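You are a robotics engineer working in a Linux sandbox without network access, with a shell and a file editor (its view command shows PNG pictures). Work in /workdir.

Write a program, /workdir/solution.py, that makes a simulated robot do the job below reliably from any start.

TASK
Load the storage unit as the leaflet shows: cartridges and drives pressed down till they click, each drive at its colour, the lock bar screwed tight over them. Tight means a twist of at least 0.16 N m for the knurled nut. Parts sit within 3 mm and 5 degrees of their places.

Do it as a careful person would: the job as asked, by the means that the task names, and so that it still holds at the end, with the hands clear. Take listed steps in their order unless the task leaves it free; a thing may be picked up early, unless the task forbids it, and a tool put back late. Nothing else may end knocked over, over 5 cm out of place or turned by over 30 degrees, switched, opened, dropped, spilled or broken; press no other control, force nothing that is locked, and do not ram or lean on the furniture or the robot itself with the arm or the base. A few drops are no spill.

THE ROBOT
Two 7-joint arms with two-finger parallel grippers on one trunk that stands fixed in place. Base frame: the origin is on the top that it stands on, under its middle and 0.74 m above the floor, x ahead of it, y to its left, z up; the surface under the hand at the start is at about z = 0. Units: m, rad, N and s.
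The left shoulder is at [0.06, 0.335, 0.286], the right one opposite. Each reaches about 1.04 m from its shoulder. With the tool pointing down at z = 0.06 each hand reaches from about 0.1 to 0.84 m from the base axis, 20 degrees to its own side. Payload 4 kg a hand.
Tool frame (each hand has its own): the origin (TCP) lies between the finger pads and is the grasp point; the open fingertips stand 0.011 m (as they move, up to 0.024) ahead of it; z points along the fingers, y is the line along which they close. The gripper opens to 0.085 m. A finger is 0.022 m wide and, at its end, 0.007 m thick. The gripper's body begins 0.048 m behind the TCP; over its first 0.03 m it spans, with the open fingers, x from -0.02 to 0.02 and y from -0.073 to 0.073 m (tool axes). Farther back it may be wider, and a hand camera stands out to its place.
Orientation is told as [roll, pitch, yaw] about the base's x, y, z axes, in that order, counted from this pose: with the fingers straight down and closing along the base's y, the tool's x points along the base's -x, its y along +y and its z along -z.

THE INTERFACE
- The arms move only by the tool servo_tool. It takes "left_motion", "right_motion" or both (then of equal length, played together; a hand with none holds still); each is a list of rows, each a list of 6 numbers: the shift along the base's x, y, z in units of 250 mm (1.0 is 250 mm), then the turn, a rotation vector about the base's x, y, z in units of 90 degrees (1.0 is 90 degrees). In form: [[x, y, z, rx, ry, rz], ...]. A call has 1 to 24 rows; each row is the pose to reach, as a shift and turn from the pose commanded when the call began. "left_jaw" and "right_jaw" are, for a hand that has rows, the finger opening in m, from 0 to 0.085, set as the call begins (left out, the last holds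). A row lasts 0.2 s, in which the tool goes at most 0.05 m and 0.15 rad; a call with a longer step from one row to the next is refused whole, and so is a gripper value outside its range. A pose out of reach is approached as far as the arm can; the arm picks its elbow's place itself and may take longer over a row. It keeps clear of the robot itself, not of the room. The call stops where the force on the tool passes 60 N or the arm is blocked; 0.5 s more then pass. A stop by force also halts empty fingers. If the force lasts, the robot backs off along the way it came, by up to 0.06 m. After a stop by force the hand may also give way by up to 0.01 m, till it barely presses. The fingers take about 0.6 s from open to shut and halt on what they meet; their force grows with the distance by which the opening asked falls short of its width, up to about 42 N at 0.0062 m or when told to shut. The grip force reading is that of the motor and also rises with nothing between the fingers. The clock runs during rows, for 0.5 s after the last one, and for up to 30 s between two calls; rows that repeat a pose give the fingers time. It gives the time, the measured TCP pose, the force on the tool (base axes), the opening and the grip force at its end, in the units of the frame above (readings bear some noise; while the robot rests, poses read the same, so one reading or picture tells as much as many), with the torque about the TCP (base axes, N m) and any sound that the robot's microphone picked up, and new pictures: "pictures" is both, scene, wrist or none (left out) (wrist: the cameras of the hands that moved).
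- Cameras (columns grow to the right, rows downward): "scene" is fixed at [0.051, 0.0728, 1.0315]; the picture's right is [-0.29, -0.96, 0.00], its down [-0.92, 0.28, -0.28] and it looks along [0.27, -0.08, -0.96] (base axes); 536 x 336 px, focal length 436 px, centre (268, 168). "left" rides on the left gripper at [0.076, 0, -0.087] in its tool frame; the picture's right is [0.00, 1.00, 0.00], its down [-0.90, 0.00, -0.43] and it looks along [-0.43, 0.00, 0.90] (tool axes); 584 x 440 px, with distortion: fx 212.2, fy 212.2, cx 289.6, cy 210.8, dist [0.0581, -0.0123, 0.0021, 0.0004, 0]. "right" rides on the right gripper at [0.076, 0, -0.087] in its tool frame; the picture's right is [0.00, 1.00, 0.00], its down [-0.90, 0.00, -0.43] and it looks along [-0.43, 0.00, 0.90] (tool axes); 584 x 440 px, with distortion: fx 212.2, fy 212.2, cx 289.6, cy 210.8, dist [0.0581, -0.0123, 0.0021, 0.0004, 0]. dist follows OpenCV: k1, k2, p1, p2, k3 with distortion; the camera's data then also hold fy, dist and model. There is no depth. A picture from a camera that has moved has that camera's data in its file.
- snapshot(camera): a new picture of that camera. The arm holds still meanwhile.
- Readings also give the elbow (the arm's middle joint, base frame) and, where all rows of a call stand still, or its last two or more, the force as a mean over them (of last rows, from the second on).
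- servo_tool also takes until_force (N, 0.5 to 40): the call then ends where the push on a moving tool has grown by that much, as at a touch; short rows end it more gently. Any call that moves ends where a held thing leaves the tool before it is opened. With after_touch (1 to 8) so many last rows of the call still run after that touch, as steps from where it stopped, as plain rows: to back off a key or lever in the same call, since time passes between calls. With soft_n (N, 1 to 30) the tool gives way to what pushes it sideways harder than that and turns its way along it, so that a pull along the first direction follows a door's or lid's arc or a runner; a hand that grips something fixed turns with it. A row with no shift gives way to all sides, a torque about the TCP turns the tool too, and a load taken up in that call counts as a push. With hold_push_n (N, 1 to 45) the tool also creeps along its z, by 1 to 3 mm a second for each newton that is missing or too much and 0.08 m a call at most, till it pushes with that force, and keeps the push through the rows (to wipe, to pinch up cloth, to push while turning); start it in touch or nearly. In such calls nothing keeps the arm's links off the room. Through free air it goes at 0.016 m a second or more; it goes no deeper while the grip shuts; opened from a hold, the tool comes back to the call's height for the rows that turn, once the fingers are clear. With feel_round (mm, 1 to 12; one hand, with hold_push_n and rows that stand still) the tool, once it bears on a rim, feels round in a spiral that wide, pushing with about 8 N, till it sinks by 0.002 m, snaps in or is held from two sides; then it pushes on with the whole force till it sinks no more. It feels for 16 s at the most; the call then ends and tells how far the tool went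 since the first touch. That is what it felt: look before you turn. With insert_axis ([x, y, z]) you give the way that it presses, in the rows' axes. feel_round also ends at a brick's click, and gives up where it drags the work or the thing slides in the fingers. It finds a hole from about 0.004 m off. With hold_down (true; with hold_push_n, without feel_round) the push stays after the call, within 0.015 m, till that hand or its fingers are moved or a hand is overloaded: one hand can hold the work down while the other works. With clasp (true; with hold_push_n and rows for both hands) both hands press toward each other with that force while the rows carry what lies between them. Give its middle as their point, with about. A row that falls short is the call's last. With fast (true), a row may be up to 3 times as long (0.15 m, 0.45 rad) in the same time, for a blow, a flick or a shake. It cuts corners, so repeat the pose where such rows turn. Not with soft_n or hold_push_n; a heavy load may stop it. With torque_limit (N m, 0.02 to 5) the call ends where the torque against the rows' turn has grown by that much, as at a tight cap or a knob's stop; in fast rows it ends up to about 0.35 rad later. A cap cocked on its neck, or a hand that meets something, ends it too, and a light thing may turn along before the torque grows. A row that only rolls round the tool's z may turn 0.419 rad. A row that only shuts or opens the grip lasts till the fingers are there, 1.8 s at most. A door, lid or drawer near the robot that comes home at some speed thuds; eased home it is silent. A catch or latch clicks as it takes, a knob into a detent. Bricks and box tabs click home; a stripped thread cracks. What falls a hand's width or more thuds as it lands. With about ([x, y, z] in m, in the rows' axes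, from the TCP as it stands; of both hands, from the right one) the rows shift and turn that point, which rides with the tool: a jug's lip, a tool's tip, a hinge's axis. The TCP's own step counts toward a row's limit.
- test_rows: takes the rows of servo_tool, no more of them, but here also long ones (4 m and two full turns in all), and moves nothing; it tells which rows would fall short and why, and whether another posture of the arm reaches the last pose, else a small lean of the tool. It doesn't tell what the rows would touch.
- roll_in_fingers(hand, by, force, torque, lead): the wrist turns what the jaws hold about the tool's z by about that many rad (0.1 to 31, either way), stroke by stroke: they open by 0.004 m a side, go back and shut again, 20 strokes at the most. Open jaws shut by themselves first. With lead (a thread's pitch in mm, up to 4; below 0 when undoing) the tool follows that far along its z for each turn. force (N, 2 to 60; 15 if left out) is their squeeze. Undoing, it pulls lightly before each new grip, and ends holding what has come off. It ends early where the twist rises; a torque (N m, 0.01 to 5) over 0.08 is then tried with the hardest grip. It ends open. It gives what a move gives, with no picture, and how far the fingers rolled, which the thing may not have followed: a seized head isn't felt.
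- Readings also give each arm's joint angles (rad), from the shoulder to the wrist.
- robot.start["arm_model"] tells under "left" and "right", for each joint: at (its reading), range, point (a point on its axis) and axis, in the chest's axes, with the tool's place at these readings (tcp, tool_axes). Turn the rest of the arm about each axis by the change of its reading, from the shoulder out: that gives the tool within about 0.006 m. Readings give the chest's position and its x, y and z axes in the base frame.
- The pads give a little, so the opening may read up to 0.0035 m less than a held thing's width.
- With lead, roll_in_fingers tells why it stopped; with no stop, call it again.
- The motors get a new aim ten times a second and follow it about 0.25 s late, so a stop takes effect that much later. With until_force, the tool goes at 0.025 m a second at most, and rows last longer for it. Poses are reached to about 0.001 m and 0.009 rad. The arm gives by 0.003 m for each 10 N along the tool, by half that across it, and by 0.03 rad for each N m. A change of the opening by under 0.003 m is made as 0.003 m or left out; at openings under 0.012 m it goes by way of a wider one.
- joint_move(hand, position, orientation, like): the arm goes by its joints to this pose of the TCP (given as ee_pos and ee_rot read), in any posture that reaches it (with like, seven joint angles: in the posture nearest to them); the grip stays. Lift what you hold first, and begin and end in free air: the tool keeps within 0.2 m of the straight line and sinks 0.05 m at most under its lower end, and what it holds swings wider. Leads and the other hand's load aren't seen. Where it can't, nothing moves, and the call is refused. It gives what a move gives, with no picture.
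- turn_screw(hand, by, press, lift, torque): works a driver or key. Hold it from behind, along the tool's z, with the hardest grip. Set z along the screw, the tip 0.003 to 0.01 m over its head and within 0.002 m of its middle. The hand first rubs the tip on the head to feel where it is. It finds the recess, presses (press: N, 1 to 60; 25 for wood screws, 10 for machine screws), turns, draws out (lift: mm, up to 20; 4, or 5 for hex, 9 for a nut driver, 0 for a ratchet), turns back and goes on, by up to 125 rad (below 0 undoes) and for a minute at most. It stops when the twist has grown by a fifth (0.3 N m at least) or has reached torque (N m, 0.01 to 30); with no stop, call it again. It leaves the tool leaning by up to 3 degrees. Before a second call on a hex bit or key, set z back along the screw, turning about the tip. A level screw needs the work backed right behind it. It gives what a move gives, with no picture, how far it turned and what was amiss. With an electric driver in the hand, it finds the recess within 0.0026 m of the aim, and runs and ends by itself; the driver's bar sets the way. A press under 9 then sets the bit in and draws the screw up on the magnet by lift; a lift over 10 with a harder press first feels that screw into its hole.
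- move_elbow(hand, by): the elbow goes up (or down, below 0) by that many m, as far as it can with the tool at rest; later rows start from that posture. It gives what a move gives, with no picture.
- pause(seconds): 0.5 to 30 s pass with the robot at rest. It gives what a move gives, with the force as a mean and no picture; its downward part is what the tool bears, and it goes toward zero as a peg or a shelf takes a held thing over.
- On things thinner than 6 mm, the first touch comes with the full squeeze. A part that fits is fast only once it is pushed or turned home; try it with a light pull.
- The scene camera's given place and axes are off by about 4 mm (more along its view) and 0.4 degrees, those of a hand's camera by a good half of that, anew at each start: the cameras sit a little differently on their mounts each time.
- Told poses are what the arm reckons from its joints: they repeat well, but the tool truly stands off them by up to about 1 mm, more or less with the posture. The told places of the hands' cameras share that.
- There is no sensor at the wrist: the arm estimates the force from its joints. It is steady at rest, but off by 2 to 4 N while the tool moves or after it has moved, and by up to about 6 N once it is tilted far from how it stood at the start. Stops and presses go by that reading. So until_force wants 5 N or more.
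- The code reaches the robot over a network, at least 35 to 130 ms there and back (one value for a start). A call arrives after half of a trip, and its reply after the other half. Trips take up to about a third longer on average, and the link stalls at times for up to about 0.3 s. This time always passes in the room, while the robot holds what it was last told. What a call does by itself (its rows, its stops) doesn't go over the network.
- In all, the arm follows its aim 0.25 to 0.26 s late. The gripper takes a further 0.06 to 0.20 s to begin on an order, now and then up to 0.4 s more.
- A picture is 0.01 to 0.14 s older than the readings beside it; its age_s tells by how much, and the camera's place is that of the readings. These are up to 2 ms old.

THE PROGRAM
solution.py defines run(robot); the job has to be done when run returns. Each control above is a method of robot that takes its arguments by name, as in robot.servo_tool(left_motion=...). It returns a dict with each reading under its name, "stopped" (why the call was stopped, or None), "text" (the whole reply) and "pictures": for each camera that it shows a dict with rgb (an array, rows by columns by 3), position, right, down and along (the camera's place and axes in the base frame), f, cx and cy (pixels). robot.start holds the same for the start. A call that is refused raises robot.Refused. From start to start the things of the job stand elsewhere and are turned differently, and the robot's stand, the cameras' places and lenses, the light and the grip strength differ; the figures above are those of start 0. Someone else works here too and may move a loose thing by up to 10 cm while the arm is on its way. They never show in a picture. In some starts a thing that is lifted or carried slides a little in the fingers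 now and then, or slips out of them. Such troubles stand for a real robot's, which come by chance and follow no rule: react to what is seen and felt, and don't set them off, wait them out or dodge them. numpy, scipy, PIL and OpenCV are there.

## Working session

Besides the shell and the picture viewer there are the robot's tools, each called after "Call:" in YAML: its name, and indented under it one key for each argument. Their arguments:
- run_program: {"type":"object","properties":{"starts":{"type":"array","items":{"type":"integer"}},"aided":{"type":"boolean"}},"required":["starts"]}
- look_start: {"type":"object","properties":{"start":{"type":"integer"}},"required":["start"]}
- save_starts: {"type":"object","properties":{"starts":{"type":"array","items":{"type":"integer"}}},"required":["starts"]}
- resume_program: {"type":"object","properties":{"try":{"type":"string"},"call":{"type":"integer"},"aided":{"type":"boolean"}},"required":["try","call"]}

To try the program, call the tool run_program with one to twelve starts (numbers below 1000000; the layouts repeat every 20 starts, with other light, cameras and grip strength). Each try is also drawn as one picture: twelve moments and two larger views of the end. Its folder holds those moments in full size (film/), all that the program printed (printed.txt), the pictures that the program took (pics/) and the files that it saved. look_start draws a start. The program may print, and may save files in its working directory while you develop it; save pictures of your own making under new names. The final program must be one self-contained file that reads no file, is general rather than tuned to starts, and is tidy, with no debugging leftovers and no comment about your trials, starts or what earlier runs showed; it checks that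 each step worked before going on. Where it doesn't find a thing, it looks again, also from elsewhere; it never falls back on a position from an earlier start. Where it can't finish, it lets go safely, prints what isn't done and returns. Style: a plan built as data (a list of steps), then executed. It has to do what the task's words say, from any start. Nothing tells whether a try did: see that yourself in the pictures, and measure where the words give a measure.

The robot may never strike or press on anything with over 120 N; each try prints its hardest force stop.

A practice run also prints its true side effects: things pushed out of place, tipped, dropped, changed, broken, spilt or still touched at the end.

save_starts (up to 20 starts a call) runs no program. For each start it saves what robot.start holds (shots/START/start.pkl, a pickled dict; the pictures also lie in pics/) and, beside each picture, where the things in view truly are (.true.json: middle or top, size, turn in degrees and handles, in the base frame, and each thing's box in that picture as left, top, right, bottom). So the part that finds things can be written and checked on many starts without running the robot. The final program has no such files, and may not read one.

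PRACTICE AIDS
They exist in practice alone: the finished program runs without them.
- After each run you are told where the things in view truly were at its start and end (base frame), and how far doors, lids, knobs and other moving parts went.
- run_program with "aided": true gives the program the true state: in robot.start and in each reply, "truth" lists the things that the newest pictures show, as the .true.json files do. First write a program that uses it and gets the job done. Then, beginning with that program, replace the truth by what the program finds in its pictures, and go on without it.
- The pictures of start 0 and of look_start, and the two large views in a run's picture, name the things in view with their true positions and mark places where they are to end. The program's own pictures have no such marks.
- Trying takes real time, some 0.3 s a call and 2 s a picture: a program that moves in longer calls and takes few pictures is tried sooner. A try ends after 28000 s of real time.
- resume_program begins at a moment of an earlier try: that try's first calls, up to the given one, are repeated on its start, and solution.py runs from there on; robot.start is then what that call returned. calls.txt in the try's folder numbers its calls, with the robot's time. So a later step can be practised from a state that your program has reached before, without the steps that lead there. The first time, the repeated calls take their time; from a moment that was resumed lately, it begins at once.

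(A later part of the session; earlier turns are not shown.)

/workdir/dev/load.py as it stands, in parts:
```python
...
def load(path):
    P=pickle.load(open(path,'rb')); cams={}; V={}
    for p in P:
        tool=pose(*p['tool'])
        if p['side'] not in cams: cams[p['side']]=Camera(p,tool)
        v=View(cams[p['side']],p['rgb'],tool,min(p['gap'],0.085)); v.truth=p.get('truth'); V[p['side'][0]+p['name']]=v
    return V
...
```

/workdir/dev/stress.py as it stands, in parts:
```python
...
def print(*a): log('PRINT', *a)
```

```bash
cd /workdir && sed -n 375,462p runs/032_start300/calls.txt | tr '\n' ';'; echo; python3 - <<'E'
import cv2, numpy as np, json
d='runs/032_start300/pics/'
names=['380_left','382_left','391_left','401_right','406_right','411_right','416_right','426_right','431_right']
ims=[]
for n in names:
    im=cv2.imread(d+n+'.png'); j=json.load(open(d+n+'.json'))
    cv2.putText(im,n,(8,24),0,0.8,(0,0,255),2)
    ims.append(im)
    print(n, np.round(j['position'],3), np.round(j['along'],2))
cv2.imwrite('tmp/s300.png', np.vstack([np.hstack(ims[i:i+3]) for i in (0,3,6)]))
E
```

```text
375 583.1 s servo_tool;376 583.8 s servo_tool;377 585.0 s servo_tool;378 585.7 s servo_tool;379 590.8 s joint_move;380 590.8 s test_rows;381 592.1 s servo_tool;382 592.8 s servo_tool;383 593.6 s servo_tool;384 598.8 s joint_move;385 598.9 s test_rows;386 599.6 s servo_tool;387 600.4 s servo_tool;388 601.2 s servo_tool;389 605.7 s joint_move;390 605.7 s test_rows;391 606.5 s servo_tool;392 607.2 s servo_tool;393 608.9 s servo_tool;394 617.5 s joint_move;395 617.6 s test_rows;396 618.3 s servo_tool;397 619.1 s servo_tool;398 619.8 s servo_tool;399 624.9 s joint_move;400 625.0 s test_rows;401 625.7 s servo_tool;402 626.5 s servo_tool;403 627.3 s servo_tool;404 631.5 s joint_move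;405 631.6 s test_rows;406 632.3 s servo_tool;407 633.1 s servo_tool;408 655.3 s servo_tool;409 659.9 s joint_move;410 659.9 s test_rows;411 660.7 s servo_tool;412 662.5 s servo_tool;413 663.2 s servo_tool;414 664.1 s servo_tool;415 664.9 s servo_tool;416 665.6 s servo_tool;417 667.8 s servo_tool;418 668.9 s servo_tool;419 670.2 s servo_tool;420 671.7 s servo_tool;421 676.3 s servo_tool;422 677.4 s servo_tool;423 678.2 s servo_tool;424 679.0 s servo_tool;425 679.9 s servo_tool;426 682.6 s servo_tool;427 683.6 s servo_tool;428 684.9 s servo_tool;429 687.3 s servo_tool;430 691.2 s joint_move;431 691.3 s test_rows;432 692.0 s servo_tool;433 693.5 s servo_tool;434 694.3 s servo_tool;435 695.1 s servo_tool;436 695.9 s servo_tool;437 696.6 s servo_tool;438 700.0 s servo_tool;439 701.1 s servo_tool;440 702.6 s servo_tool;441 704.3 s servo_tool;442 707.8 s servo_tool;443 708.6 s servo_tool;444 709.5 s servo_tool;445 711.1 s servo_tool;446 711.8 s servo_tool;447 712.5 s servo_tool;448 713.3 s servo_tool;449 714.3 s servo_tool;450 715.0 s servo_tool;451 715.8 s servo_tool;452 716.5 s servo_tool;453 720.5 s servo_tool;454 722.1 s servo_tool;455 723.4 s servo_tool;456 725.0 s servo_tool;457 726.5 s joint_move;458 726.6 s test_rows;459 727.7 s servo_tool;460 728.5 s servo_tool;461 730.1 s servo_tool;462 731.0 s servo_tool;
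380_left [0.355 0.214 0.386] [ 0.    0.43 -0.9 ]
382_left [0.354 0.214 0.252] [ 0.01  0.43 -0.9 ]
391_left [ 0.356 -0.093  0.362] [ 0.01  0.43 -0.9 ]
401_right [ 0.222 -0.029  0.368] [ 0.43  0.   -0.9 ]
406_right [0.356 0.104 0.368] [-0.   -0.43 -0.9 ]
411_right [ 0.488 -0.018  0.367] [-0.43 -0.04 -0.9 ]
416_right [0.355 0.059 0.278] [ 0.   -0.43 -0.9 ]
426_right [ 0.222 -0.028  0.367] [ 0.43  0.   -0.9 ]
431_right [0.355 0.105 0.367] [ 0.   -0.43 -0.9 ]
```

View /workdir/tmp/s300.png

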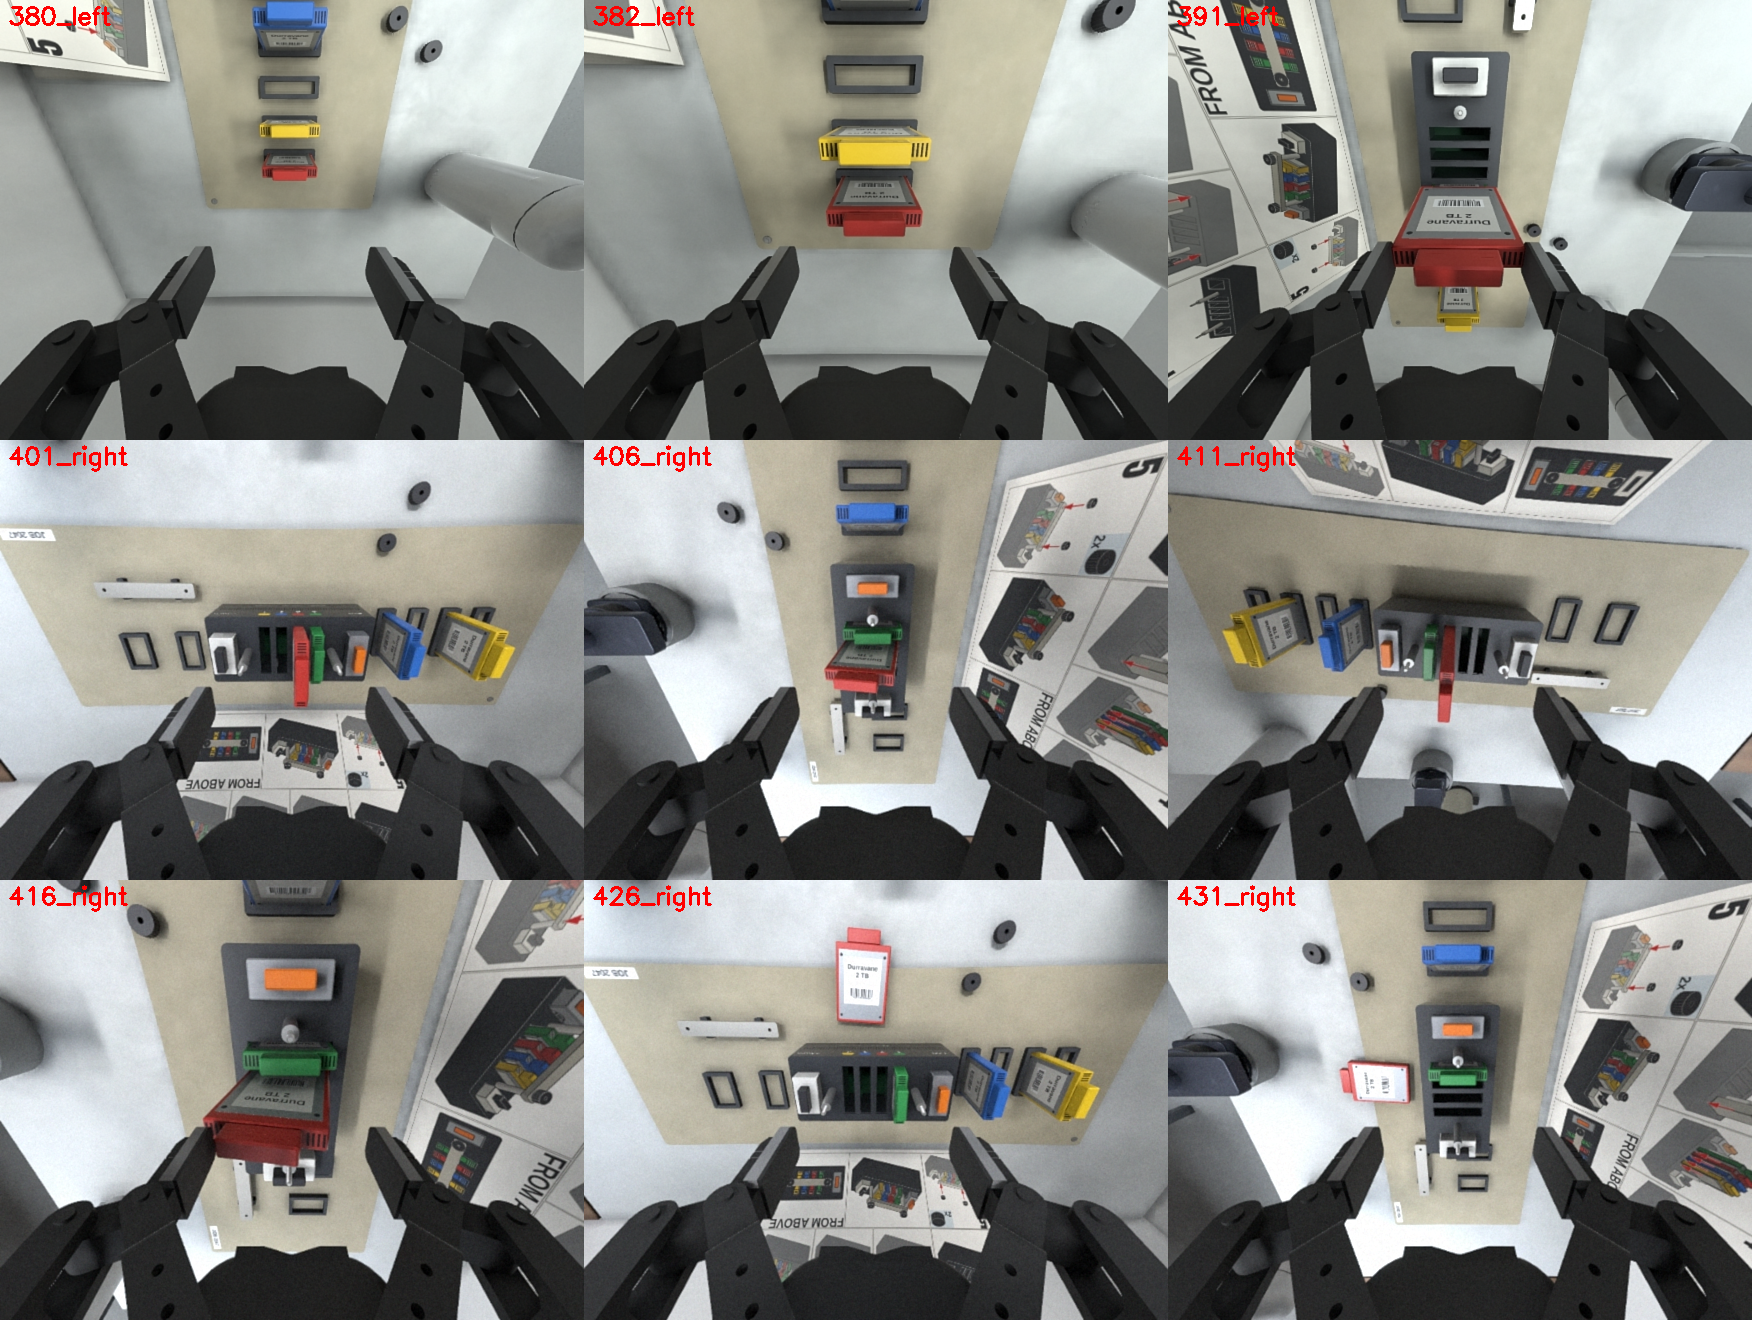

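```bash
cd /workdir && wc -l src/*.py && cat src/h_work.py
```

```text
   107 src/a_head.py
   351 src/b_shapes.py
   532 src/c_vision.py
   191 src/d_arm.py
    51 src/e_grips.py
   237 src/f_bench.py
   171 src/g_moves.py
   387 src/h_work.py
  2027 total
# ---------------------------------------------------------------- the work

Step = namedtuple("Step", "part place joint")
# A joint's entry and inside are the heights of the part's foot where it meets the case, and once it is in.
Joint = namedtuple("Joint", "entry inside fasten")
TOUCH, ENTER, PRESSES = 8, 13, (30, 40)     # N
TWIST = 0.3                                 # N m
IN_HAND = np.array([6 * MM, 0.1 * MM, 6 * MM, 0.002, 0.15, 0.002])
SLID_OFF = 7.5 * MM                         # a part that goes farther aside while feeling has missed its place
ATTEMPTS = 8


class Hands:
    """Takes, carries, fits and fastens the parts."""

    def __init__(self, bench):
        self.bench = bench
        self.arm = None     # the arm at work
        self.part = None    # what it holds
        self.grip = None
        self.felt_empty = False     # the fingers have found nothing in the place that is being filled

    @property
    def held(self):
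        return self.arm.tool @ inverse(self.grip.tool)

    @property
    def height(self):
        """Of the held part's foot, in the case's frame."""
        return (inverse(self.bench.case) @ self.held)[2, 3]

    def holding(self):
        """Tells whether the fingers still hold their part; if not, it is noted as missing."""
        if self.part and self.arm.gap < self.grip.width - 6 * MM:
            self.bench.failures[self.part, self.grip.kind[0] // 2] += 1
            self.bench.lose(self.part, self.arm.tool[:3, 3])
            self.part = None
        return self.part is not None

    def check_hold(self):
        if not self.holding():
            raise Trouble("it slipped out of the fingers")

    def carry(self, tool, step=0.03):
        try:
            self.arm.go(tool, step)
        finally:
            self.check_hold()

    def approach(self, step):
        """Chooses a move and brings the hand over the part, till fresh pictures bear the move out."""
        bench, name, shape = self.bench, step.part, SHAPES[step.part]
        for _ in range(4):
            bench.locate(name)
            move = next((m for m in moves(bench, name, step.place) if bench.enter(m.arm, m.poses)), None)
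            if move is None:
                bench.pass_over(name)
                raise Trouble("there is no way to take it as it lies")
            arm, grip, planned = move.arm, move.grip, bench.loose[name]
            log('move', name, arm.side, move.purpose, (move.goal[:3, 3], lean(move.goal)) if move.purpose != 'fit' else '', grip.kind, grip.merit, grip.opening, grip.tool[:3, 3] * 1e3, 'lift', move.poses[2][2, 3])
            views = [arm.look(jaw=FULL_OPENING)]
            arm.go(self.hover(name, grip))
            views.append(arm.look())
            bench.refresh(views, bench.near(bench.middle(name)))
            if name in bench.loose and not differ(shape, bench.loose[name], planned, 8 * MM, 10):
                bench.loose[name] = shape.like(bench.loose[name], planned)
                hand = gripper_points(grip.opening, grip.width)
                if clearance(hand, bench.loose[name] @ grip.tool, bench.things(name))[0] > LEAST_ROOM / 2:
                    return move
        raise Trouble("the pictures of it don't agree")

    def hover(self, name, grip):
        """The pose over a grip in which the open hand is well above the part and its neighbours."""
        tool = self.bench.loose[name] @ grip.tool
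        poses = [shifted(tool, lift * EZ) for lift in np.arange(0.03, 0.3, 0.01)]
        room = clearance(gripper_points(FULL_OPENING, grip.width), poses, self.bench.things(), 0.015)
        top = apply(self.bench.loose[name], SHAPES[name].corners())[:, 2].max()
        return next((T for T, r in zip(poses, room) if r > 0.012 and T[2, 3] > top + 0.04), poses[-1])

    def reach(self, name, arm, grip):
        """Lowers the fingers to a grip. Tells whether they got there."""
        tool = self.bench.loose[name] @ grip.tool
        arm.settle(raised(tool, arm.tool[2, 3]), jaw=grip.opening)
        met = arm.touch(tool, TOUCH)
        log('reach', met, (arm.tool[:3, 3] - tool[:3, 3]) * 1e3)
        return not met or apart(arm.tool, tool)[0] < 2 * MM

    def take(self, name, arm, grip):
        reached = self.reach(name, arm, grip)
        if reached:
            arm.jaw(grip.width - 10 * MM)
        log('gap', arm.gap * 1e3, grip.width * 1e3)
        if not reached or not -5 * MM < arm.gap - grip.width < 3 * MM:
            arm.jaw(grip.opening)
            self.bench.failures[name, grip.kind[0] // 2] += 2
            self.bench.lose(name, self.bench.middle(name))
            raise Trouble("the fingers didn't close on it" if reached else "the fingers met something")
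        self.arm, self.part, self.grip = arm, name, grip
        del self.bench.loose[name]

    def shove(self, name, move):
        """Pushes a part along with the shut fingers. Where it ends up has to be seen."""
        arm, shift = move.arm, (move.poses[2] - move.poses[1])[:3, 3]
        reached = self.reach(name, arm, move.grip)
        self.bench.lose(name, apply(move.goal, SHAPES[name].middle))
        if not reached:
            raise Trouble("the fingers met something")
        arm.touch(shifted(arm.tool, shift), TOUCH)
        log('shoved', shift * 1e3, (arm.tool - move.poses[1])[:3, 3] * 1e3)
        arm.go(shifted(arm.tool, -5 * MM * unit(shift)))
        arm.go(shifted(arm.tool, 0.03 * EZ), 0.01)

    def bring_over(self, goal):
        poses = route(SHAPES[self.part], self.grip, self.arm.tool, goal @ self.grip.tool, self.bench.things())
        if poses is None:
            raise Trouble("its way is barred")
        self.carry(shifted(self.arm.tool, 0.02 * EZ), 0.01)
        self.carry(poses[1])
        self.carry(poses[2])

    def slides(self):
        """Poses to which the held part may have slid or turned between the pads."""
        closing = self.arm.tool[:3, 1]
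        aside = unit(np.cross(closing, EZ))
        down = np.cross(closing, aside)
        pads, pivot = apply(self.arm.tool, PAD + fingertip(self.grip.width) * EZ), apply(self.arm.tool, 8 * MM * EZ)
        yield self.held
        for a, b, pitch in itertools.product((-8, 0, 8), range(-7, 43, 7), (-0.4, -0.2, 0, 0.2, 0.4)):
            T = twisted(self.held, np.r_[(a * aside + b * down) * MM, pitch * closing], pivot)
            if clearance(pads, np.eye(4), [(SHAPES[self.part], T)])[0] < 0:
                yield T

    def measure_hold(self, view):
        """Fits the held part to a picture, since it may have turned or slid in the fingers."""
        shape, things, axes = SHAPES[self.part], self.bench.things(), self.arm.tool[:3, :3]
        best = fit([view], shape, self.held, things, IN_HAND, axes)
        if best[1] < 0.8:
            slid = best_fit([view], shape, self.slides(), things, IN_HAND, axes=axes)
            best = slid if slid[1] > best[1] + 0.1 else best
        log('hold', self.part, (inverse(self.arm.tool) @ best[0] - inverse(self.grip.tool))[:3, 3] * 1e3, np.degrees(axes.T @ rotation_between(self.held, best[0])), best[1])
        if best[1] > 0.4:
            self.grip = self.grip._replace(tool=inverse(best[0]) @ self.arm.tool)

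    def release(self):
        """Opens the fingers and lifts them off the part."""
        self.part = None
        self.arm.jaw(self.grip.opening)
        self.arm.go(shifted(self.arm.tool, 0.03 * EZ), 0.01)

    def set_down(self, goal):
        name = self.part
        self.bring_over(goal)
        self.measure_hold(self.arm.look())
        self.carry(raised(goal @ self.grip.tool, self.arm.tool[2, 3]))
        self.carry(raised(goal @ self.grip.tool, min(self.arm.tool[2, 3], (goal @ self.grip.tool)[2, 3] + 0.04)))
        self.arm.touch(shifted(goal @ self.grip.tool, -0.01 * EZ), TOUCH - 2)
        self.check_hold()
        log('set down', (self.held[:3, 3] - goal[:3, 3]) * 1e3)
        self.release()
        self.bench.loose[name] = goal

    def aim(self, step, place):
        """Holds the part just over its place, by pictures that show both the part and the case."""
        bench, arm = self.bench, self.arm
        for looks in range(6):
            view = arm.look()
            self.measure_hold(view)
            bench.loose[self.part] = self.held
            try:
                bench.track_case([view])
            finally:
                del bench.loose[self.part]
            target = raised(bench.case @ place, step.joint.entry + 8 * MM) @ self.grip.tool
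            inside = raised(bench.case @ place, step.joint.inside) @ self.grip.tool
            hand = gripper_points(self.grip.opening, self.grip.width)
            if lean(inside) < 180 - MOST_LEAN or clearance(hand, inside, bench.things())[0] < 0:
                raise Trouble("it has turned too far in the fingers")
            distance, degrees = apart(arm.tool, target)
            log('aim', distance * 1e3, degrees)
            if degrees > 5 or np.linalg.norm((arm.tool - target)[:2, 3]) > 5 * MM:
                self.bring_over(bench.case @ place)
                continue
            self.carry(raised(target, arm.tool[2, 3]))
            arm.settle(target)
            self.check_hold()
            if looks and distance < 1.5 * MM and degrees < 1.5:
                return

    def insert(self, step, goal):
        bench, arm = self.bench, self.arm
        place = inverse(bench.case) @ goal
        self.bring_over(goal)
        for _ in range(3):
            self.aim(step, place)
            over, bottom = arm.tool, shifted(bench.case @ place, -3 * MM * EZ) @ self.grip.tool
            arm.touch(bottom, ENTER)
            log('lowered', (inverse(bench.case) @ self.held)[:3, 3] * 1e3, arm.sounds)
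            met = arm.tool
            # A nut drops so little onto its stud that its height can't tell: it is always felt on.
            if self.holding() and (self.height > step.joint.inside or step.part in NUTS):
                arm.servo([arm.tool] * 3, hold_push_n=10, feel_round=3, insert_axis=[0, 0, -1])
                arm.touch(pose(np.r_[arm.tool[:2, 3], bottom[2, 3]], arm.tool[:3, :3]), TOUCH)
                log('felt', (inverse(bench.case) @ self.held)[:3, 3] * 1e3, (arm.tool - met)[:3, 3] * 1e3, arm.sounds)
            self.check_hold()
            if self.height < step.joint.inside and np.linalg.norm((arm.tool - met)[:2, 3]) < SLID_OFF:
                bench.fitted[step.part] = raised(step.place, self.height)
                return self.release()
            self.carry(raised(arm.tool, over[2, 3]), 0.01)
        raise Trouble("it doesn't go in")

    def place(self, step):
        """Brings a loose part into its place, by way of a free spot if it can't be taken straight."""
        for _ in range(5):
            move = self.approach(step)
            if move.purpose == "shove":
                self.shove(step.part, move)
                continue
            self.take(step.part, move.arm, move.grip)
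            if move.purpose == "fit":
                self.felt_empty = False
                return self.insert(step, move.goal)
            self.set_down(move.goal)
        raise Trouble("it doesn't stay upright")

    def stand_over(self, step, arms):
        """Brings the first of the arms that reaches it over a part in the case, and looks at the case from there."""
        bench, top = self.bench, step.place[:3, 3] + SHAPES[step.part].high[2] * EZ
        for arm in arms:
            work = bench.case @ tool_down(top, arm.sign * 90)
            if bench.enter(arm, [raised(work), work]):
                arm.go(shifted(work, 0.06 * EZ), jaw=FULL_OPENING)
                bench.track_case([arm.look()])
                return arm
        raise Trouble("no hand reaches its place")

    def press(self, step, forces=PRESSES):
        """Presses a part down with the shut fingertips, harder if it hasn't clicked, and feels its height."""
        bench = self.bench
        arm = self.stand_over(step, bench.nearest_arms(apply(bench.case, step.place[:3, 3])))
        above = tool_down((SHAPES[step.part].high[2] + fingertip(0)) * EZ, arm.sign * 90)
        home = bench.case @ step.place @ above
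        arm.jaw(0)
        arm.settle(shifted(bench.case @ bench.fitted[step.part] @ above, 8 * MM * EZ))
        for force in forces:
            arm.touch(shifted(home, -0.025 * EZ), force)
            short = arm.tool[2, 3] - home[2, 3]
            log('pressed', force, short * 1e3, [a.sounds for a in bench.arms])
            arm.go(shifted(arm.tool, 0.02 * EZ))
            self.felt_empty = short < -5 * MM
            if self.felt_empty or short < 3 * MM and any("snap" in each.sounds for each in bench.arms):
                break
        if abs(short) > 3 * MM:
            raise Trouble("it hasn't gone home")

    def seat(self, step):
        """Makes sure that the bar lies on the posts' shoulders."""
        self.press(step, [ENTER])

    def screw(self, step):
        """Rolls a nut down its stud till the twist is reached and a second try doesn't turn it on."""
        bench, width = self.bench, 2 * SHAPES[step.part].high[0]
        arm = self.stand_over(step, bench.arms)
        work = bench.case @ step.place @ tool_down((5 * MM + fingertip(width)) * EZ, arm.sign * 90)
        arm.settle(shifted(work, 0.02 * EZ), jaw=width + 12 * MM)
        if arm.touch(work, TOUCH):
            raise Trouble("the fingers met something")
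        sunk, stops = 0, 0
        while stops < 2 and sunk < STUD_TOP - step.place[2, 3] + 1 * MM:
            arm.settle(raised(arm.tool, work[2, 3]))
            reply = arm.call(arm.robot.roll_in_fingers, hand=arm.side, by=15, torque=TWIST, lead=THREAD_PITCH)
            log('roll', reply.get("fingers rolled"), reply["stopped"], (arm.tool - work)[:3, 3] * 1e3, reply[arm.side + "_joint angles"], reply[arm.side + "_ft_torque"], arm.sounds)
            rolled, tight = reply["fingers rolled"], "rose to the torque" in reply["text"]
            if rolled < 1 and not tight:
                raise Trouble("the fingers don't find it on its stud")
            sunk += rolled / (2 * np.pi) * THREAD_PITCH * MM
            stops = 1 + stops * (rolled < 0.5) if tight else 0
        arm.go(shifted(arm.tool, 0.03 * EZ), 0.01)
        if stops < 2 or sunk < min((bench.fitted[step.part] - step.place)[2, 3] - 2.5 * MM, 3 * MM):
            raise Trouble("it isn't tight on the bar")

    def let_go(self):
        """Puts down whatever is held, on a free spot if it can, and lifts the hands."""
        bench = self.bench
        if self.holding():
            name, arm, shape = self.part, self.arm, SHAPES[self.part]
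            resting = max(restings(shape, [self.grip]), key=lambda r: r[0], default=(0, 0, np.eye(4)))[2]
            spots = np.array(bench.free_spots(name, arm.tool[:3, 3])) + 4 * MM * EZ
            for goal in set_downs(bench, arm, name, self.grip, resting, spots):
                poses = route(shape, self.grip, arm.tool, goal @ self.grip.tool, bench.things())
                if poses and arm.can_follow(poses):
                    with contextlib.suppress(Trouble):
                        self.set_down(goal)
                    break
        if self.holding():
            self.arm.touch(shifted(self.arm.tool, -self.arm.tool[2, 3] * EZ), TOUCH)
            bench.lose(self.part, self.arm.tool[:3, 3])
            self.release()
        for arm in bench.arms:
            arm.rise()

    def take_stock(self, step):
        """Looks whether a part is in its place after all, or no longer."""
        bench = self.bench
        if step.part in bench.fitted:
            bench.lose(step.part, apply(bench.case, step.place[:3, 3]))
        views = bench.regain_case()
        if step.part in bench.lost and not self.felt_empty:
            height = bench.height_in_place(step.part, step.place, views)
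            if height is not None:
                bench.fitted[step.part] = shifted(step.place, height * EZ)
                del bench.lost[step.part]

    def withdraw(self):
        """Lets go and parks both hands, as far as that can be done."""
        for action in (self.let_go, *(arm.park for arm in self.bench.arms)):
            try:
                action()
            except Trouble as trouble:
                print(f"withdrawing: {trouble}")

    def carry_out(self, step):
        """Does one step, looking again and trying again after each trouble. Tells whether it is done."""
        for arm in self.bench.arms:
            arm.sounds = ""
        self.felt_empty = False
        for attempt in range(ATTEMPTS):
            try:
                if attempt:
                    self.let_go()
                    self.take_stock(step)
                if step.part not in self.bench.fitted:
                    self.place(step)
                step.joint.fasten(self, step)
                self.bench.fitted[step.part] = step.place
                return True
            except Trouble as trouble:
                print(f"{step.part}: {trouble}")
        return False


PLUGGED = Joint(CASE_TOP, CASE_TOP - 0.04, Hands.press)
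LAID = Joint(STUD_TOP, SHOULDER + 4 * MM, Hands.seat)
SCREWED = Joint(STUD_TOP, STUD_TOP + 0.5 * MM, Hands.screw)


def make_plan(bay_colours):
    """The leaflet's steps in their order, with each part's place in the case's frame."""
    plugs = [*CARTRIDGE_BAYS.items(), *zip(bay_colours, DRIVE_BAYS)]
    return [*(Step(name, pose((0, y * MM, SEAT)), PLUGGED) for name, y in plugs),
            Step("bar", pose((0, 0, SHOULDER)), LAID),
            *(Step(name, pose((0, y * MM, SHOULDER + BAR_HEIGHT)), SCREWED) for name, y in zip(NUTS, POSTS))]


def survey(bench):
    """Finds everything on the table. Gives the colours of the drive bays."""
    for _ in range(3):
        try:
            views = bench.survey_case()
            colours = bench.bay_colours()
            bench.survey_parts(views)
            return colours
        except Trouble as trouble:
            print(f"survey: {trouble}")
    raise Trouble("the case can't be made out")


def amiss(bench, steps):
    """The parts of these steps that a last look doesn't show in their places."""
    views = bench.regain_case()
    heights = [bench.height_in_place(step.part, step.place, views) for step in steps]
    return [step.part for step, height in zip(steps, heights) if height is None or abs(height) > 3 * MM]


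def run(robot):
    warnings.filterwarnings("ignore", "Gimbal lock")
    hands = Hands(Bench(robot))
    undone = ["the whole job"]
    try:
        plan = make_plan(survey(hands.bench))
        done = list(itertools.takewhile(hands.carry_out, plan))
        undone = [step.part for step in plan[len(done):]]
        hands.let_go()
        undone = amiss(hands.bench, plan[:len(done)]) + undone
    except Trouble as trouble:
        print(f"stopped: {trouble}")
    hands.withdraw()
    print("Not done: " + ", ".join(undone) if undone else "Done: every part is in its place and the nuts are tight.")
```

```bash
cd /workdir && ls src; grep -n "stopped on its way" -r src; cat src/e_*.py
```

```text
a_head.py
b_shapes.py
c_vision.py
d_arm.py
e_grips.py
f_bench.py
g_moves.py
h_work.py
src/d_arm.py:141:        raise Trouble(f"the {self.side} hand was stopped on its way")
# ---------------------------------------------------------------- grips

Grip = namedtuple("Grip", "tool width opening merit kind")    # the tool's pose is in the part's frame
PAD = np.array([(x, 0, -z) for x in range(-10, 11, 2) for z in range(1, 38, 2)]) * MM
FIRM_AREA = 400 * MM * MM
LEAST_ROOM = 1.5 * MM
MOST_LEAN = 62              # of the tool, degrees


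def with_room(grips, T, things):
    """The grips that fit between the things when their part is at T; more room adds to their merit."""
    fitting = []
    for (opening, width), group in itertools.groupby(sorted(grips, key=lambda g: (g.opening, g.width)),
                                                     key=lambda g: (g.opening, g.width)):
        group = list(group)
        rooms = clearance(gripper_points(opening, width), T @ np.array([g.tool for g in group]), things, 6 * MM)
        fitting += [g._replace(merit=g.merit + 0.3 * min(room / (3 * MM), 1) + 0.1 * room / (6 * MM))
                    for g, room in zip(group, rooms) if room > LEAST_ROOM]
    return sorted(fitting, key=lambda g: -g.merit)


def grips_on(shape, T, straight):
    """Grips from above on a part at T. Straight ones lie along the part's own middle line."""
    grips = []
    for index, (frame, size, bonus) in enumerate(shape.pinches):
        width, (half_side, _, half_height) = size[1], size / 2
        if abs((T @ frame)[2, 1]) > 0.75 or (straight and frame[2, 2] < 0.9):
            continue
        for pitch in [0] if straight else range(-165, 181, 15):
            axes = turn(EY, pitch) @ DOWN
            tilt = 180 - lean(T @ frame @ pose(axes=axes))
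            if tilt > MOST_LEAN or (T @ frame)[2, :3] @ axes[:, 0] < -0.3 and not straight:
                continue
            sides = [0] if straight else np.linspace(-half_side, half_side, 5 + 2 * int(half_side / (12 * MM)))
            step = 1 * MM if straight else min(4 * MM, half_height / 3)
            heights = np.arange(-half_height - 2 * MM, half_height + 6 * MM, step)
            for side, height in itertools.product(sides, heights):
                pad = apply(pose((side, 0, height), axes), PAD)
                touching = pad[(np.abs(pad) <= size / 2).all(1)]
                area = len(touching) * 4 * MM * MM
                if area < 0.3 * min(FIRM_AREA, size[0] * size[2]):
                    continue
                # The pads must reach past a round thing's widest line, or they squeeze it out.
                if shape.round and min(touching[:, 0].max(), -touching[:, 0].min()) < 0.7 * MM:
                    continue
                lever = T[:3, :3] @ (apply(frame, touching.mean(0)) - shape.middle)
                merit = bonus + np.sqrt(min(area / FIRM_AREA, 1)) - np.linalg.norm(lever * (6, 6, 2)) - tilt / 400
                tool = frame @ pose((side, 0, height), axes) @ pose(-fingertip(width) * EZ)
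                for spare in (14 * MM, 8 * MM, 4.5 * MM) if shape.round else (14 * MM, 8 * MM):
                    grips.append(Grip(tool, width, min(width + spare, FULL_OPENING), merit, (index, pitch)))
    return with_room(grips, np.eye(4), [(shape, np.eye(4))])
```

```bash
cd /workdir && cat src/d_arm.py; cat src/f_bench.py
```

```text
# ---------------------------------------------------------------- arms

TRAVEL = 0.30               # a height at which an empty hand is clear of everything on the table
JOINT_MARGINS = np.array([0.5, 0.2, 0.5, 0.04, 0.4, 0.08, 0.2])
LINK_RADIUS = 0.05


def raised(T, height=TRAVEL):
    return shifted(T, max(0, height - T[2, 3]) * EZ)


class Joints:
    """An arm's kinematics, to tell beforehand from which posture it can follow a path."""

    def __init__(self, start, side):
        model = start["arm_model"][side]
        self.chest = pose(start["chest position"], np.transpose(start["chest axes"]))
        self.at, self.points, self.axes = (np.array(model[key]) for key in ("at", "point", "axis"))
        self.low, self.high = np.transpose(model["range"])
        self.home = pose(model["tcp"], Rotation.from_matrix(np.transpose(model["tool_axes"])).as_matrix())
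        self.room = []          # the things that the links are to keep clear of
        self.shoulder = apply(self.chest, self.points[1])
        self.wrist = apply(inverse(self.home), self.points[5])
        bends = (self.high[3] - JOINT_MARGINS[3], self.low[3] + 0.3)
        self.span = [np.linalg.norm(self.forward(np.eye(7)[3] * bend)[2][5] - self.shoulder) for bend in bends]

    def spans(self, tool):
        """Tells whether the wrist is neither too near to the shoulder nor too far from it."""
        return self.span[0] < np.linalg.norm(apply(tool, self.wrist) - self.shoulder) < self.span[1]

    def forward(self, q):
        """The tool's pose, its Jacobian and the joints' places."""
        R, p = self.chest[:3, :3], self.chest[:3, 3]
        points, axes = np.zeros((2, 7, 3))
        for i in range(7):
            points[i], axes[i] = R @ self.points[i] + p, R @ self.axes[i]
            R = R @ rotation(self.axes[i] * (q[i] - self.at[i]))
            p = points[i] - R @ self.points[i]
        tool = pose(p, R) @ self.home
        return tool, np.hstack([np.cross(axes, tool[:3, 3] - points), axes]).T, points

    def solve(self, target, q, rounds):
        """Joint angles near q that reach a pose, and the joints' places; None if there are none."""
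        for _ in range(rounds):
            tool, J, points = self.forward(q)
            error = np.r_[target[:3, 3] - tool[:3, 3], rotation_between(tool, target)]
            if np.abs(error).max() < 0.004:
                return q, points
            step = J.T @ np.linalg.solve(J @ J.T + 1e-4 * np.eye(6), error)
            q = q + step / max(1, np.abs(step).max() / 0.4)
        return None, None

    def follow(self, path, q):
        """Along a path, as far as it is reached: the joints' spare range and the links' distance from the room."""
        spares, links = [], []
        for T in path:
            q, points = self.solve(T, q, 6)
            if q is None:
                break
            spares.append((np.minimum(q - self.low, self.high - q) - JOINT_MARGINS).min())
            links += map(pose, points[3:])
        rooms = clearance(np.zeros((1, 3)), links, self.room, 0.3).reshape(-1, 4).min(1, initial=1) - LINK_RADIUS
        return np.array(spares), rooms

    def posture(self, poses):
        """The joint angles for the first pose from which the others are reached best, or None."""
        path, inward = poses[:1] + path_through(poses, 0.05, 0.2), self.axes[0, 2]
        x, y, _ = poses[0][:3, 3] - self.shoulder
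        bearing, yaw = inward * np.arctan2(y, x), inward * np.radians(heading(poses[0] @ pose(axes=DOWN)))
        best, most = None, 0
        for swivel in (0, 0.6, -0.6, 1.2, -1.2):
            seed = np.array([bearing + 0.6 * swivel, 0.4, 0.8 * swivel, 1.7, 0, 1.1, np.pi - bearing + yaw])
            q, _ = self.solve(poses[0], seed, 40)
            if q is not None:
                q = (q + np.pi) % (2 * np.pi) - np.pi
                spares, rooms = self.follow(path, q)
                if len(spares) == len(path) and rooms.min() > 0.03 and spares.min() > most:
                    best, most = q, spares.min()
                if most > 0.15:
                    break
        return best


class Arm:
    """One arm with its gripper and camera."""

    def __init__(self, robot, side):
        self.robot, self.side, self.sign = robot, side, 1 if side == "left" else -1
        self.joints = Joints(robot.start, side)
        self.rest = tool_down((0.38, self.sign * 0.40, 0.36), self.sign * 60)
        self.sounds = ""
        self.note(robot.start)
        self.camera = Camera(robot.start["pictures"][side], self.tool)

    def note(self, reply):
        axes = Rotation.from_euler("xyz", reply[self.side + "_ee_rot"]).as_matrix()
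        self.tool = pose(reply[self.side + "_ee_pos"], axes @ DOWN)
        self.angles = np.array(reply[self.side + "_joint angles"])
        self.gap = min(reply[self.side + "_finger_gap"], FULL_OPENING)
        self.sounds += str(reply.get("heard", ""))
        return reply

    def call(self, control, **arguments):
        try:
            return self.note(control(**arguments))
        except self.robot.Refused as refusal:
            raise Trouble(f"the robot refused: {refusal}") from refusal

    def rows(self, poses):
        steps = [np.r_[(T - self.tool)[:3, 3] / 0.25, rotation_between(self.tool, T) / (np.pi / 2)] for T in poses]
        return {self.side + "_motion": np.array(steps).tolist()}

    def servo(self, poses, jaw=None, **options):
        if jaw is not None:
            options[self.side + "_jaw"] = float(np.clip(jaw, 0, FULL_OPENING))
        return self.call(self.robot.servo_tool, **self.rows(poses), **options)

    def mind_elbow(self, target):
        """Raises the elbow if it would swing into a wall on the way to a pose."""
        for _ in range(3):
            rooms = self.joints.follow([self.tool] + path_through([self.tool, target], 0.03, 0.07), self.angles)[1]
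            if len(rooms) == 0 or rooms.min() > min(0, rooms[0] - 5 * MM):
                return
            log('elbow', rooms.min(), self.joints.forward(self.angles)[2][3])
            self.call(self.robot.move_elbow, hand=self.side, by=0.08)
        raise Trouble(f"the {self.side} elbow has no room")

    def move(self, target, step, **options):
        """Goes straight to a pose. Tells whether something stopped the hand on the way."""
        self.mind_elbow(target)
        path = path_through([self.tool, target], step, 3.2 * step)
        return any(self.servo(path[i:i + 20], **options)["stopped"] for i in range(0, len(path), 20))

    def go(self, target, step=0.04, jaw=None):
        for _ in range(2):
            if self.move(target, step, jaw=jaw):
                break
            distance, degrees = apart(self.tool, target)
            if distance < 5 * MM and degrees < 4:
                return
        raise Trouble(f"the {self.side} hand was stopped on its way")

    def settle(self, target, jaw=None):
        """Goes to a nearby pose as exactly as the arm can."""
        for _ in range(3):
            self.go(target, 0.02, jaw)
            distance, degrees = apart(self.tool, target)
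            if distance < 0.4 * MM and degrees < 0.3:
                return

    def touch(self, target, force):
        """Goes slowly till the push has grown by `force`. Tells whether it has."""
        return self.move(target, 5 * MM, until_force=force)

    def jaw(self, opening):
        self.servo([self.tool], opening)

    def look(self, jaw=None):
        reply = self.servo([self.tool], jaw, pictures="wrist")
        return View(self.camera, reply["pictures"][self.side]["rgb"], self.tool, self.gap)

    def rise(self):
        """Lifts the hand to the travel height. If it sticks, the wrist's joints are turned off their ends."""
        for margin in (0, 0, 0.5, 0.9):
            if self.tool[2, 3] > TRAVEL - 5 * MM:
                return
            wrist = np.clip(self.angles, self.joints.low + margin, self.joints.high - margin)[4:]
            eased = np.r_[self.angles[:4], wrist]
            change = rotation_between(self.joints.forward(self.angles)[0], self.joints.forward(eased)[0])
            self.move(raised(twisted(self.tool, np.r_[0, 0, 0, change], self.tool[:3, 3])), 0.04)
        if self.tool[2, 3] < TRAVEL - 0.04:
            raise Trouble(f"the {self.side} hand can't rise")

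    def can_follow(self, poses):
        return self.side + " hand would fall short" not in self.robot.test_rows(**self.rows(poses))

    def swing_to(self, poses, posture):
        """Goes by the joints to the first pose. Tells whether the robot agrees that it can follow the others."""
        self.rise()
        orientation = Rotation.from_matrix(poses[0][:3, :3] @ DOWN).as_euler("xyz")
        try:
            reply = self.note(self.robot.joint_move(hand=self.side, position=poses[0][:3, 3].tolist(),
                                                    orientation=orientation.tolist(), like=posture.tolist()))
            return not reply["stopped"] and self.can_follow(poses)
        except self.robot.Refused:
            log('refused')
            return False

    def park(self):
        if apart(self.tool, self.rest)[0] > 0.02 and not self.swing_to([self.rest], self.joints.posture([self.rest])):
            self.go(self.rest)
# ---------------------------------------------------------------- the bench

CASE_SLACK = np.array([8 * MM, 8 * MM, 0.3 * MM, 1e-5, 1e-5, 0.15])
ALONG_Z = np.array([0.3 * MM, 0.3 * MM, 8 * MM, 0.005, 0.005, 0.002])
ZONES = [(0, -0.25), (0, 0.25), (-0.14, 0), (0.1, 0), (0, -0.5), (0, 0.48), (-0.16, -0.22), (-0.16, 0.22)]


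def facing(point, yaw, height):
    """The pose, fingers down, from which the hand's camera has a point in the middle of its picture."""
    ahead = 0.475 * (height + 0.087 - point[2]) - 0.076
    return tool_down(np.r_[point[:2], height] - turn(EZ, yaw) @ (ahead, 0, 0), yaw)


class Bench:
    """What is known to stand where, and the looking that keeps that knowledge true."""

    def __init__(self, robot):
        self.arms = [Arm(robot, "right"), Arm(robot, "left")]
        self.fixed = {"table": np.eye(4), "trunk": np.eye(4)}
        self.case = None
        self.loose = {}     # poses in the base frame
        self.fitted = {}    # poses in the case's frame
        self.lost = {}      # where each missing part was last
        self.sought = set()             # missing parts that have been looked for everywhere
        self.failures = Counter()       # of grips, by part and pair of faces

    def things(self, *but):
        poses = {**self.fixed, "case": self.case, **self.loose, **{n: self.case @ T for n, T in self.fitted.items()}}
        return [(SHAPES[name], T) for name, T in poses.items() if name not in but and T is not None]

    def middle(self, name):
        return apply(self.loose[name], SHAPES[name].middle)

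    def nearest_arms(self, point):
        return sorted(self.arms, key=lambda arm: np.linalg.norm(arm.joints.shoulder - point))

    def enter(self, arm, poses):
        """Brings a hand to the first of some poses so that it can follow the others. Tells whether it could."""
        posture = arm.joints.posture(poses)
        if posture is None:
            return False
        for other in self.arms:
            if other is not arm:
                other.park()
        return arm.swing_to(poses, posture)

    def look_from(self, arm, poses):
        """Pictures from those of the poses that are free and in reach."""
        views = []
        for T in poses:
            free = clearance(gripper_points(FULL_OPENING, 0), T, self.things())[0] >= 0.01
            if free and self.enter(arm, [raised(T), T]):
                arm.go(T, jaw=FULL_OPENING)
                views.append(arm.look())
        return views

    def look_around(self, point, arms=None):
        """Pictures of a place from three sides; from higher up while a tall part may be standing on others."""
        height = 0.28 if any(SHAPES[name].high[2] > 0.05 for name in self.lost) else 0.22
        for arm in arms or self.nearest_arms(point):
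            views = self.look_from(arm, [facing(point, arm.sign * yaw, height) for yaw in (0, 90, 175)])
            if len(views) > 1:
                return views
        return []

    # the case

    def find_case(self, arm):
        """Looks for the case from high up. Gives the picture that shows it."""
        for y in (-0.05, -0.2, 0.1):
            for view in self.look_from(arm, [facing(np.array([0.45, y, 0]), 0, 0.31)]):
                case, support = find_case([view])
                log('find_case', case[:3, 3], heading(case), support)
                if support > LEAST_SUPPORT:
                    self.case = pose(case[:3, 3] * (1, 1, 0), case[:3, :3])
                    return view
        raise Trouble("the case can't be found")

    def look_at_case(self, arms=None):
        return self.look_around(apply(self.case, CASE_TOP * EZ), arms)

    def survey_case(self):
        """Finds the case and the board, and measures each hand's camera on the case. Gives the pictures."""
        seen = []
        for arm in self.arms:
            first = self.find_case(arm)
            self.place_board(seen + [first])
            views = self.look_at_case([arm])
            self.case, support = calibrate(views + [first], self.case, [])
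            log('calibrated', arm.side, self.case[:3, 3], heading(self.case), support, len(views), arm.camera.mount[:3, 3])
            if support < 0.7 or not views:
                raise Trouble(f"the {arm.side} hand's pictures of the case don't agree")
            seen += views
        self.place_board(seen)
        return seen

    def place_board(self, views):
        starts = [pose(self.case[:3, 3] * (1, 1, 0) + x * EX) for x in np.arange(-0.1, 0.101, 0.02)]
        things = [(SHAPES["case"], self.case)]
        board, support = best_fit(views, SHAPES["board"], starts, things, RESTING, reaches=(8, 5, 3, 2))
        log('board', board[:3, 3], heading(board), support)
        if support < LEAST_SUPPORT / 2:
            raise Trouble("the board can't be made out")
        self.fixed.update(board=board, nests=board, walls=board, leaflet=board @ LEAFLET_ON_BOARD)
        for arm in self.arms:
            arm.joints.room = [(SHAPES[name], self.fixed[name]) for name in ("walls", "leaflet", "table")]

    def bay_colours(self):
        """Reads the labels on the case's front."""
        for arm, ahead in itertools.product(self.arms, (-0.04, -0.06)):
            for view in self.look_from(arm, [self.case @ tool_down((ahead, 0, 0.2), 0)]):
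                self.track_case([view])
                order = read_labels(view, self.case, self.things())
                if order:
                    return order
        raise Trouble("the colours of the bays can't be read")

    def track_case(self, views):
        """Fits the case anew, together with the parts in it, since it stands loose on the board."""
        whole = SHAPES["case"].joined([(SHAPES[name], T[:3, 3]) for name, T in self.fitted.items()])
        things = self.things("case", *self.fitted)
        case, support = fit(views, whole, self.case, things, CASE_SLACK)
        if support < 0.68:
            case, support = fit_case(views, whole, self.case, things, CASE_SLACK)
        log('case', (case[:3, 3] - self.case[:3, 3]) * 1e3, case[2, 3] * 1e3, heading(case), support)
        if support < LEAST_SUPPORT:
            raise Trouble("the case isn't where it was")
        self.case = case

    def regain_case(self):
        """Fresh pictures of the case, which is searched for if it has been moved."""
        try:
            views = self.look_at_case()
            self.track_case(views)
        except Trouble:
            self.find_case(self.arms[0])
            views = self.look_at_case()
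            self.track_case(views)
        return views

    def height_in_place(self, name, place, views):
        """How far above its place in the case a part stands; None if it isn't there."""
        shape, things, goal = SHAPES[name], self.things(name), self.case @ place
        starts = [shifted(goal, lift * MM * EZ) for lift in (0, 5, 10, 15)]
        T, support = best_fit(views, shape, starts, things, ALONG_Z, reaches=(3, 2, 1.5, 1.5))
        identity = Clues(views, shape, things).identity(T)
        log('in place', name, (T[:3, 3] - goal[:3, 3]) * 1e3, apart(T, goal)[1], support, identity)
        there = np.linalg.norm((T - goal)[:2, 3]) < 3 * MM and apart(T, goal)[1] < 8
        return T[2, 3] - goal[2, 3] if there and support > LEAST_SUPPORT and identity > -0.3 else None

    # the loose parts

    def zones(self):
        return [apply(self.fixed["board"], (x, y, 0)) for x, y in ZONES]

    def lose(self, name, point):
        self.loose.pop(name, None)
        self.fitted.pop(name, None)
        self.sought.discard(name)
        self.lost[name] = point

    def pass_over(self, name):
        """A part that can't be taken is to be seen anew. If it has a loose twin, that one takes its turn."""
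        twin = next((other for other in self.loose if other != name and SHAPES[other] is SHAPES[name]), name)
        self.loose[name], self.loose[twin] = self.loose[twin], self.loose[name]
        self.lose(twin, self.middle(twin))

    def search(self, name, views, point, radius, enough=0.85):
        """Searches some pictures for a part around a place. Tells whether it was found."""
        if name not in self.lost:
            self.lose(name, point)
        grid = np.arange(-radius, radius, 7 * MM) + CHANCE.uniform(0, 7 * MM)
        spots = np.stack(np.meshgrid(point[0] + grid, point[1] + grid, [0.0]), -1).reshape(-1, 3)
        spots[:, 2] = floor_under(spots, self.things())
        spots = spots[(spots[:, 2] < 0.16) & (spots[:, 0] > 0)]
        T = search(views, SHAPES[name], self.things(), spots, enough) if views else None
        if T is not None:
            self.loose[name] = T
            del self.lost[name]
        log('search', name, None if T is None else (self.middle(name), lean(T)))
        return T is not None

    def survey_parts(self, case_views):
        """Looks for every part where parts of its kind are laid out."""
        right, left, front = self.zones()[:3]
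        for point, names in ((right, ("power", "fan", "bar")), (left, DRIVES), (front, NUTS)):
            views = case_views if point is front else self.look_around(point)
            for name in names:
                self.search(name, views, point, 0.4, enough=0.67)
            self.refresh(views, names)

    def look_for(self, name):
        """Looks for a missing part where it was last, and then everywhere else."""
        self.sought.add(name)
        last = self.lost[name] * (1, 1, 0)
        for point in [last] + sorted(self.zones(), key=lambda zone: np.linalg.norm(zone - last)):
            views = self.look_around(point)
            self.refresh(views, self.near(point))
            if self.search(name, views, point, 0.3):
                return self.refresh(views, self.near(self.middle(name)))

    def locate(self, name):
        """Makes sure that a part's place is known. Other missing parts are sought too, as they may be in the way."""
        for other in [*(self.lost.keys() - self.sought - {name}), name]:
            if other in self.lost:
                self.look_for(other)
        if name in self.lost:
            raise Trouble("it can't be found")

    def near(self, point):
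        return [name for name in self.loose if np.linalg.norm((self.middle(name) - point)[:2]) < 0.17]

    def refresh(self, views, names):
        """Fits loose parts anew; one that the last picture of it doesn't bear out is searched for."""
        for name in filter(self.loose.__contains__, names):
            shape, T, things = SHAPES[name], self.loose[name], self.things(name)
            shown = [view for view in views if len(view.edge_points(shape, T, things)[0]) > 0.15 * len(shape.edges)]
            if shown:
                sighting = refine(shown, shape, T, things)
                latest = fit(shown[-1:], shape, sighting.pose, things, FREE / 20, reaches=(2, 1.5))[1]
                log('refresh', name, len(shown), (apply(sighting.pose, shape.middle) - self.middle(name)) * 1e3, lean(sighting.pose), sighting.support, latest, sighting.flat)
                if min(sighting.support, latest) > LEAST_SUPPORT:
                    self.loose[name] = shape.like(sighting.pose, T)
                else:
                    self.search(name, shown[-1:], self.middle(name), 0.15)

    def free_spots(self, name, point):
        """A few places on the board with much room around them, nearer ones first."""
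        grid = list(itertools.product(np.arange(-0.12, 0.121, 0.02), np.arange(-0.38, 0.381, 0.02), [BOARD_TOP]))
        spots = [pose(spot) for spot in apply(self.fixed["board"], grid)
                 if spot[0] > 0.2 and all(np.linalg.norm((spot - arm.joints.shoulder)[:2]) > 0.29 for arm in self.arms)]
        room = clearance(8 * MM * EZ[None], spots, self.things(name, "table", "board"), 0.085)
        spots, chosen = np.array(spots)[:, :3, 3], []
        for spot in spots[np.argsort(0.08 * np.linalg.norm(spots - point, axis=1) - room)]:
            if len(chosen) < 4 and all(np.linalg.norm(spot - other) > 0.07 for other in chosen):
                chosen.append(spot)
        return chosen
```

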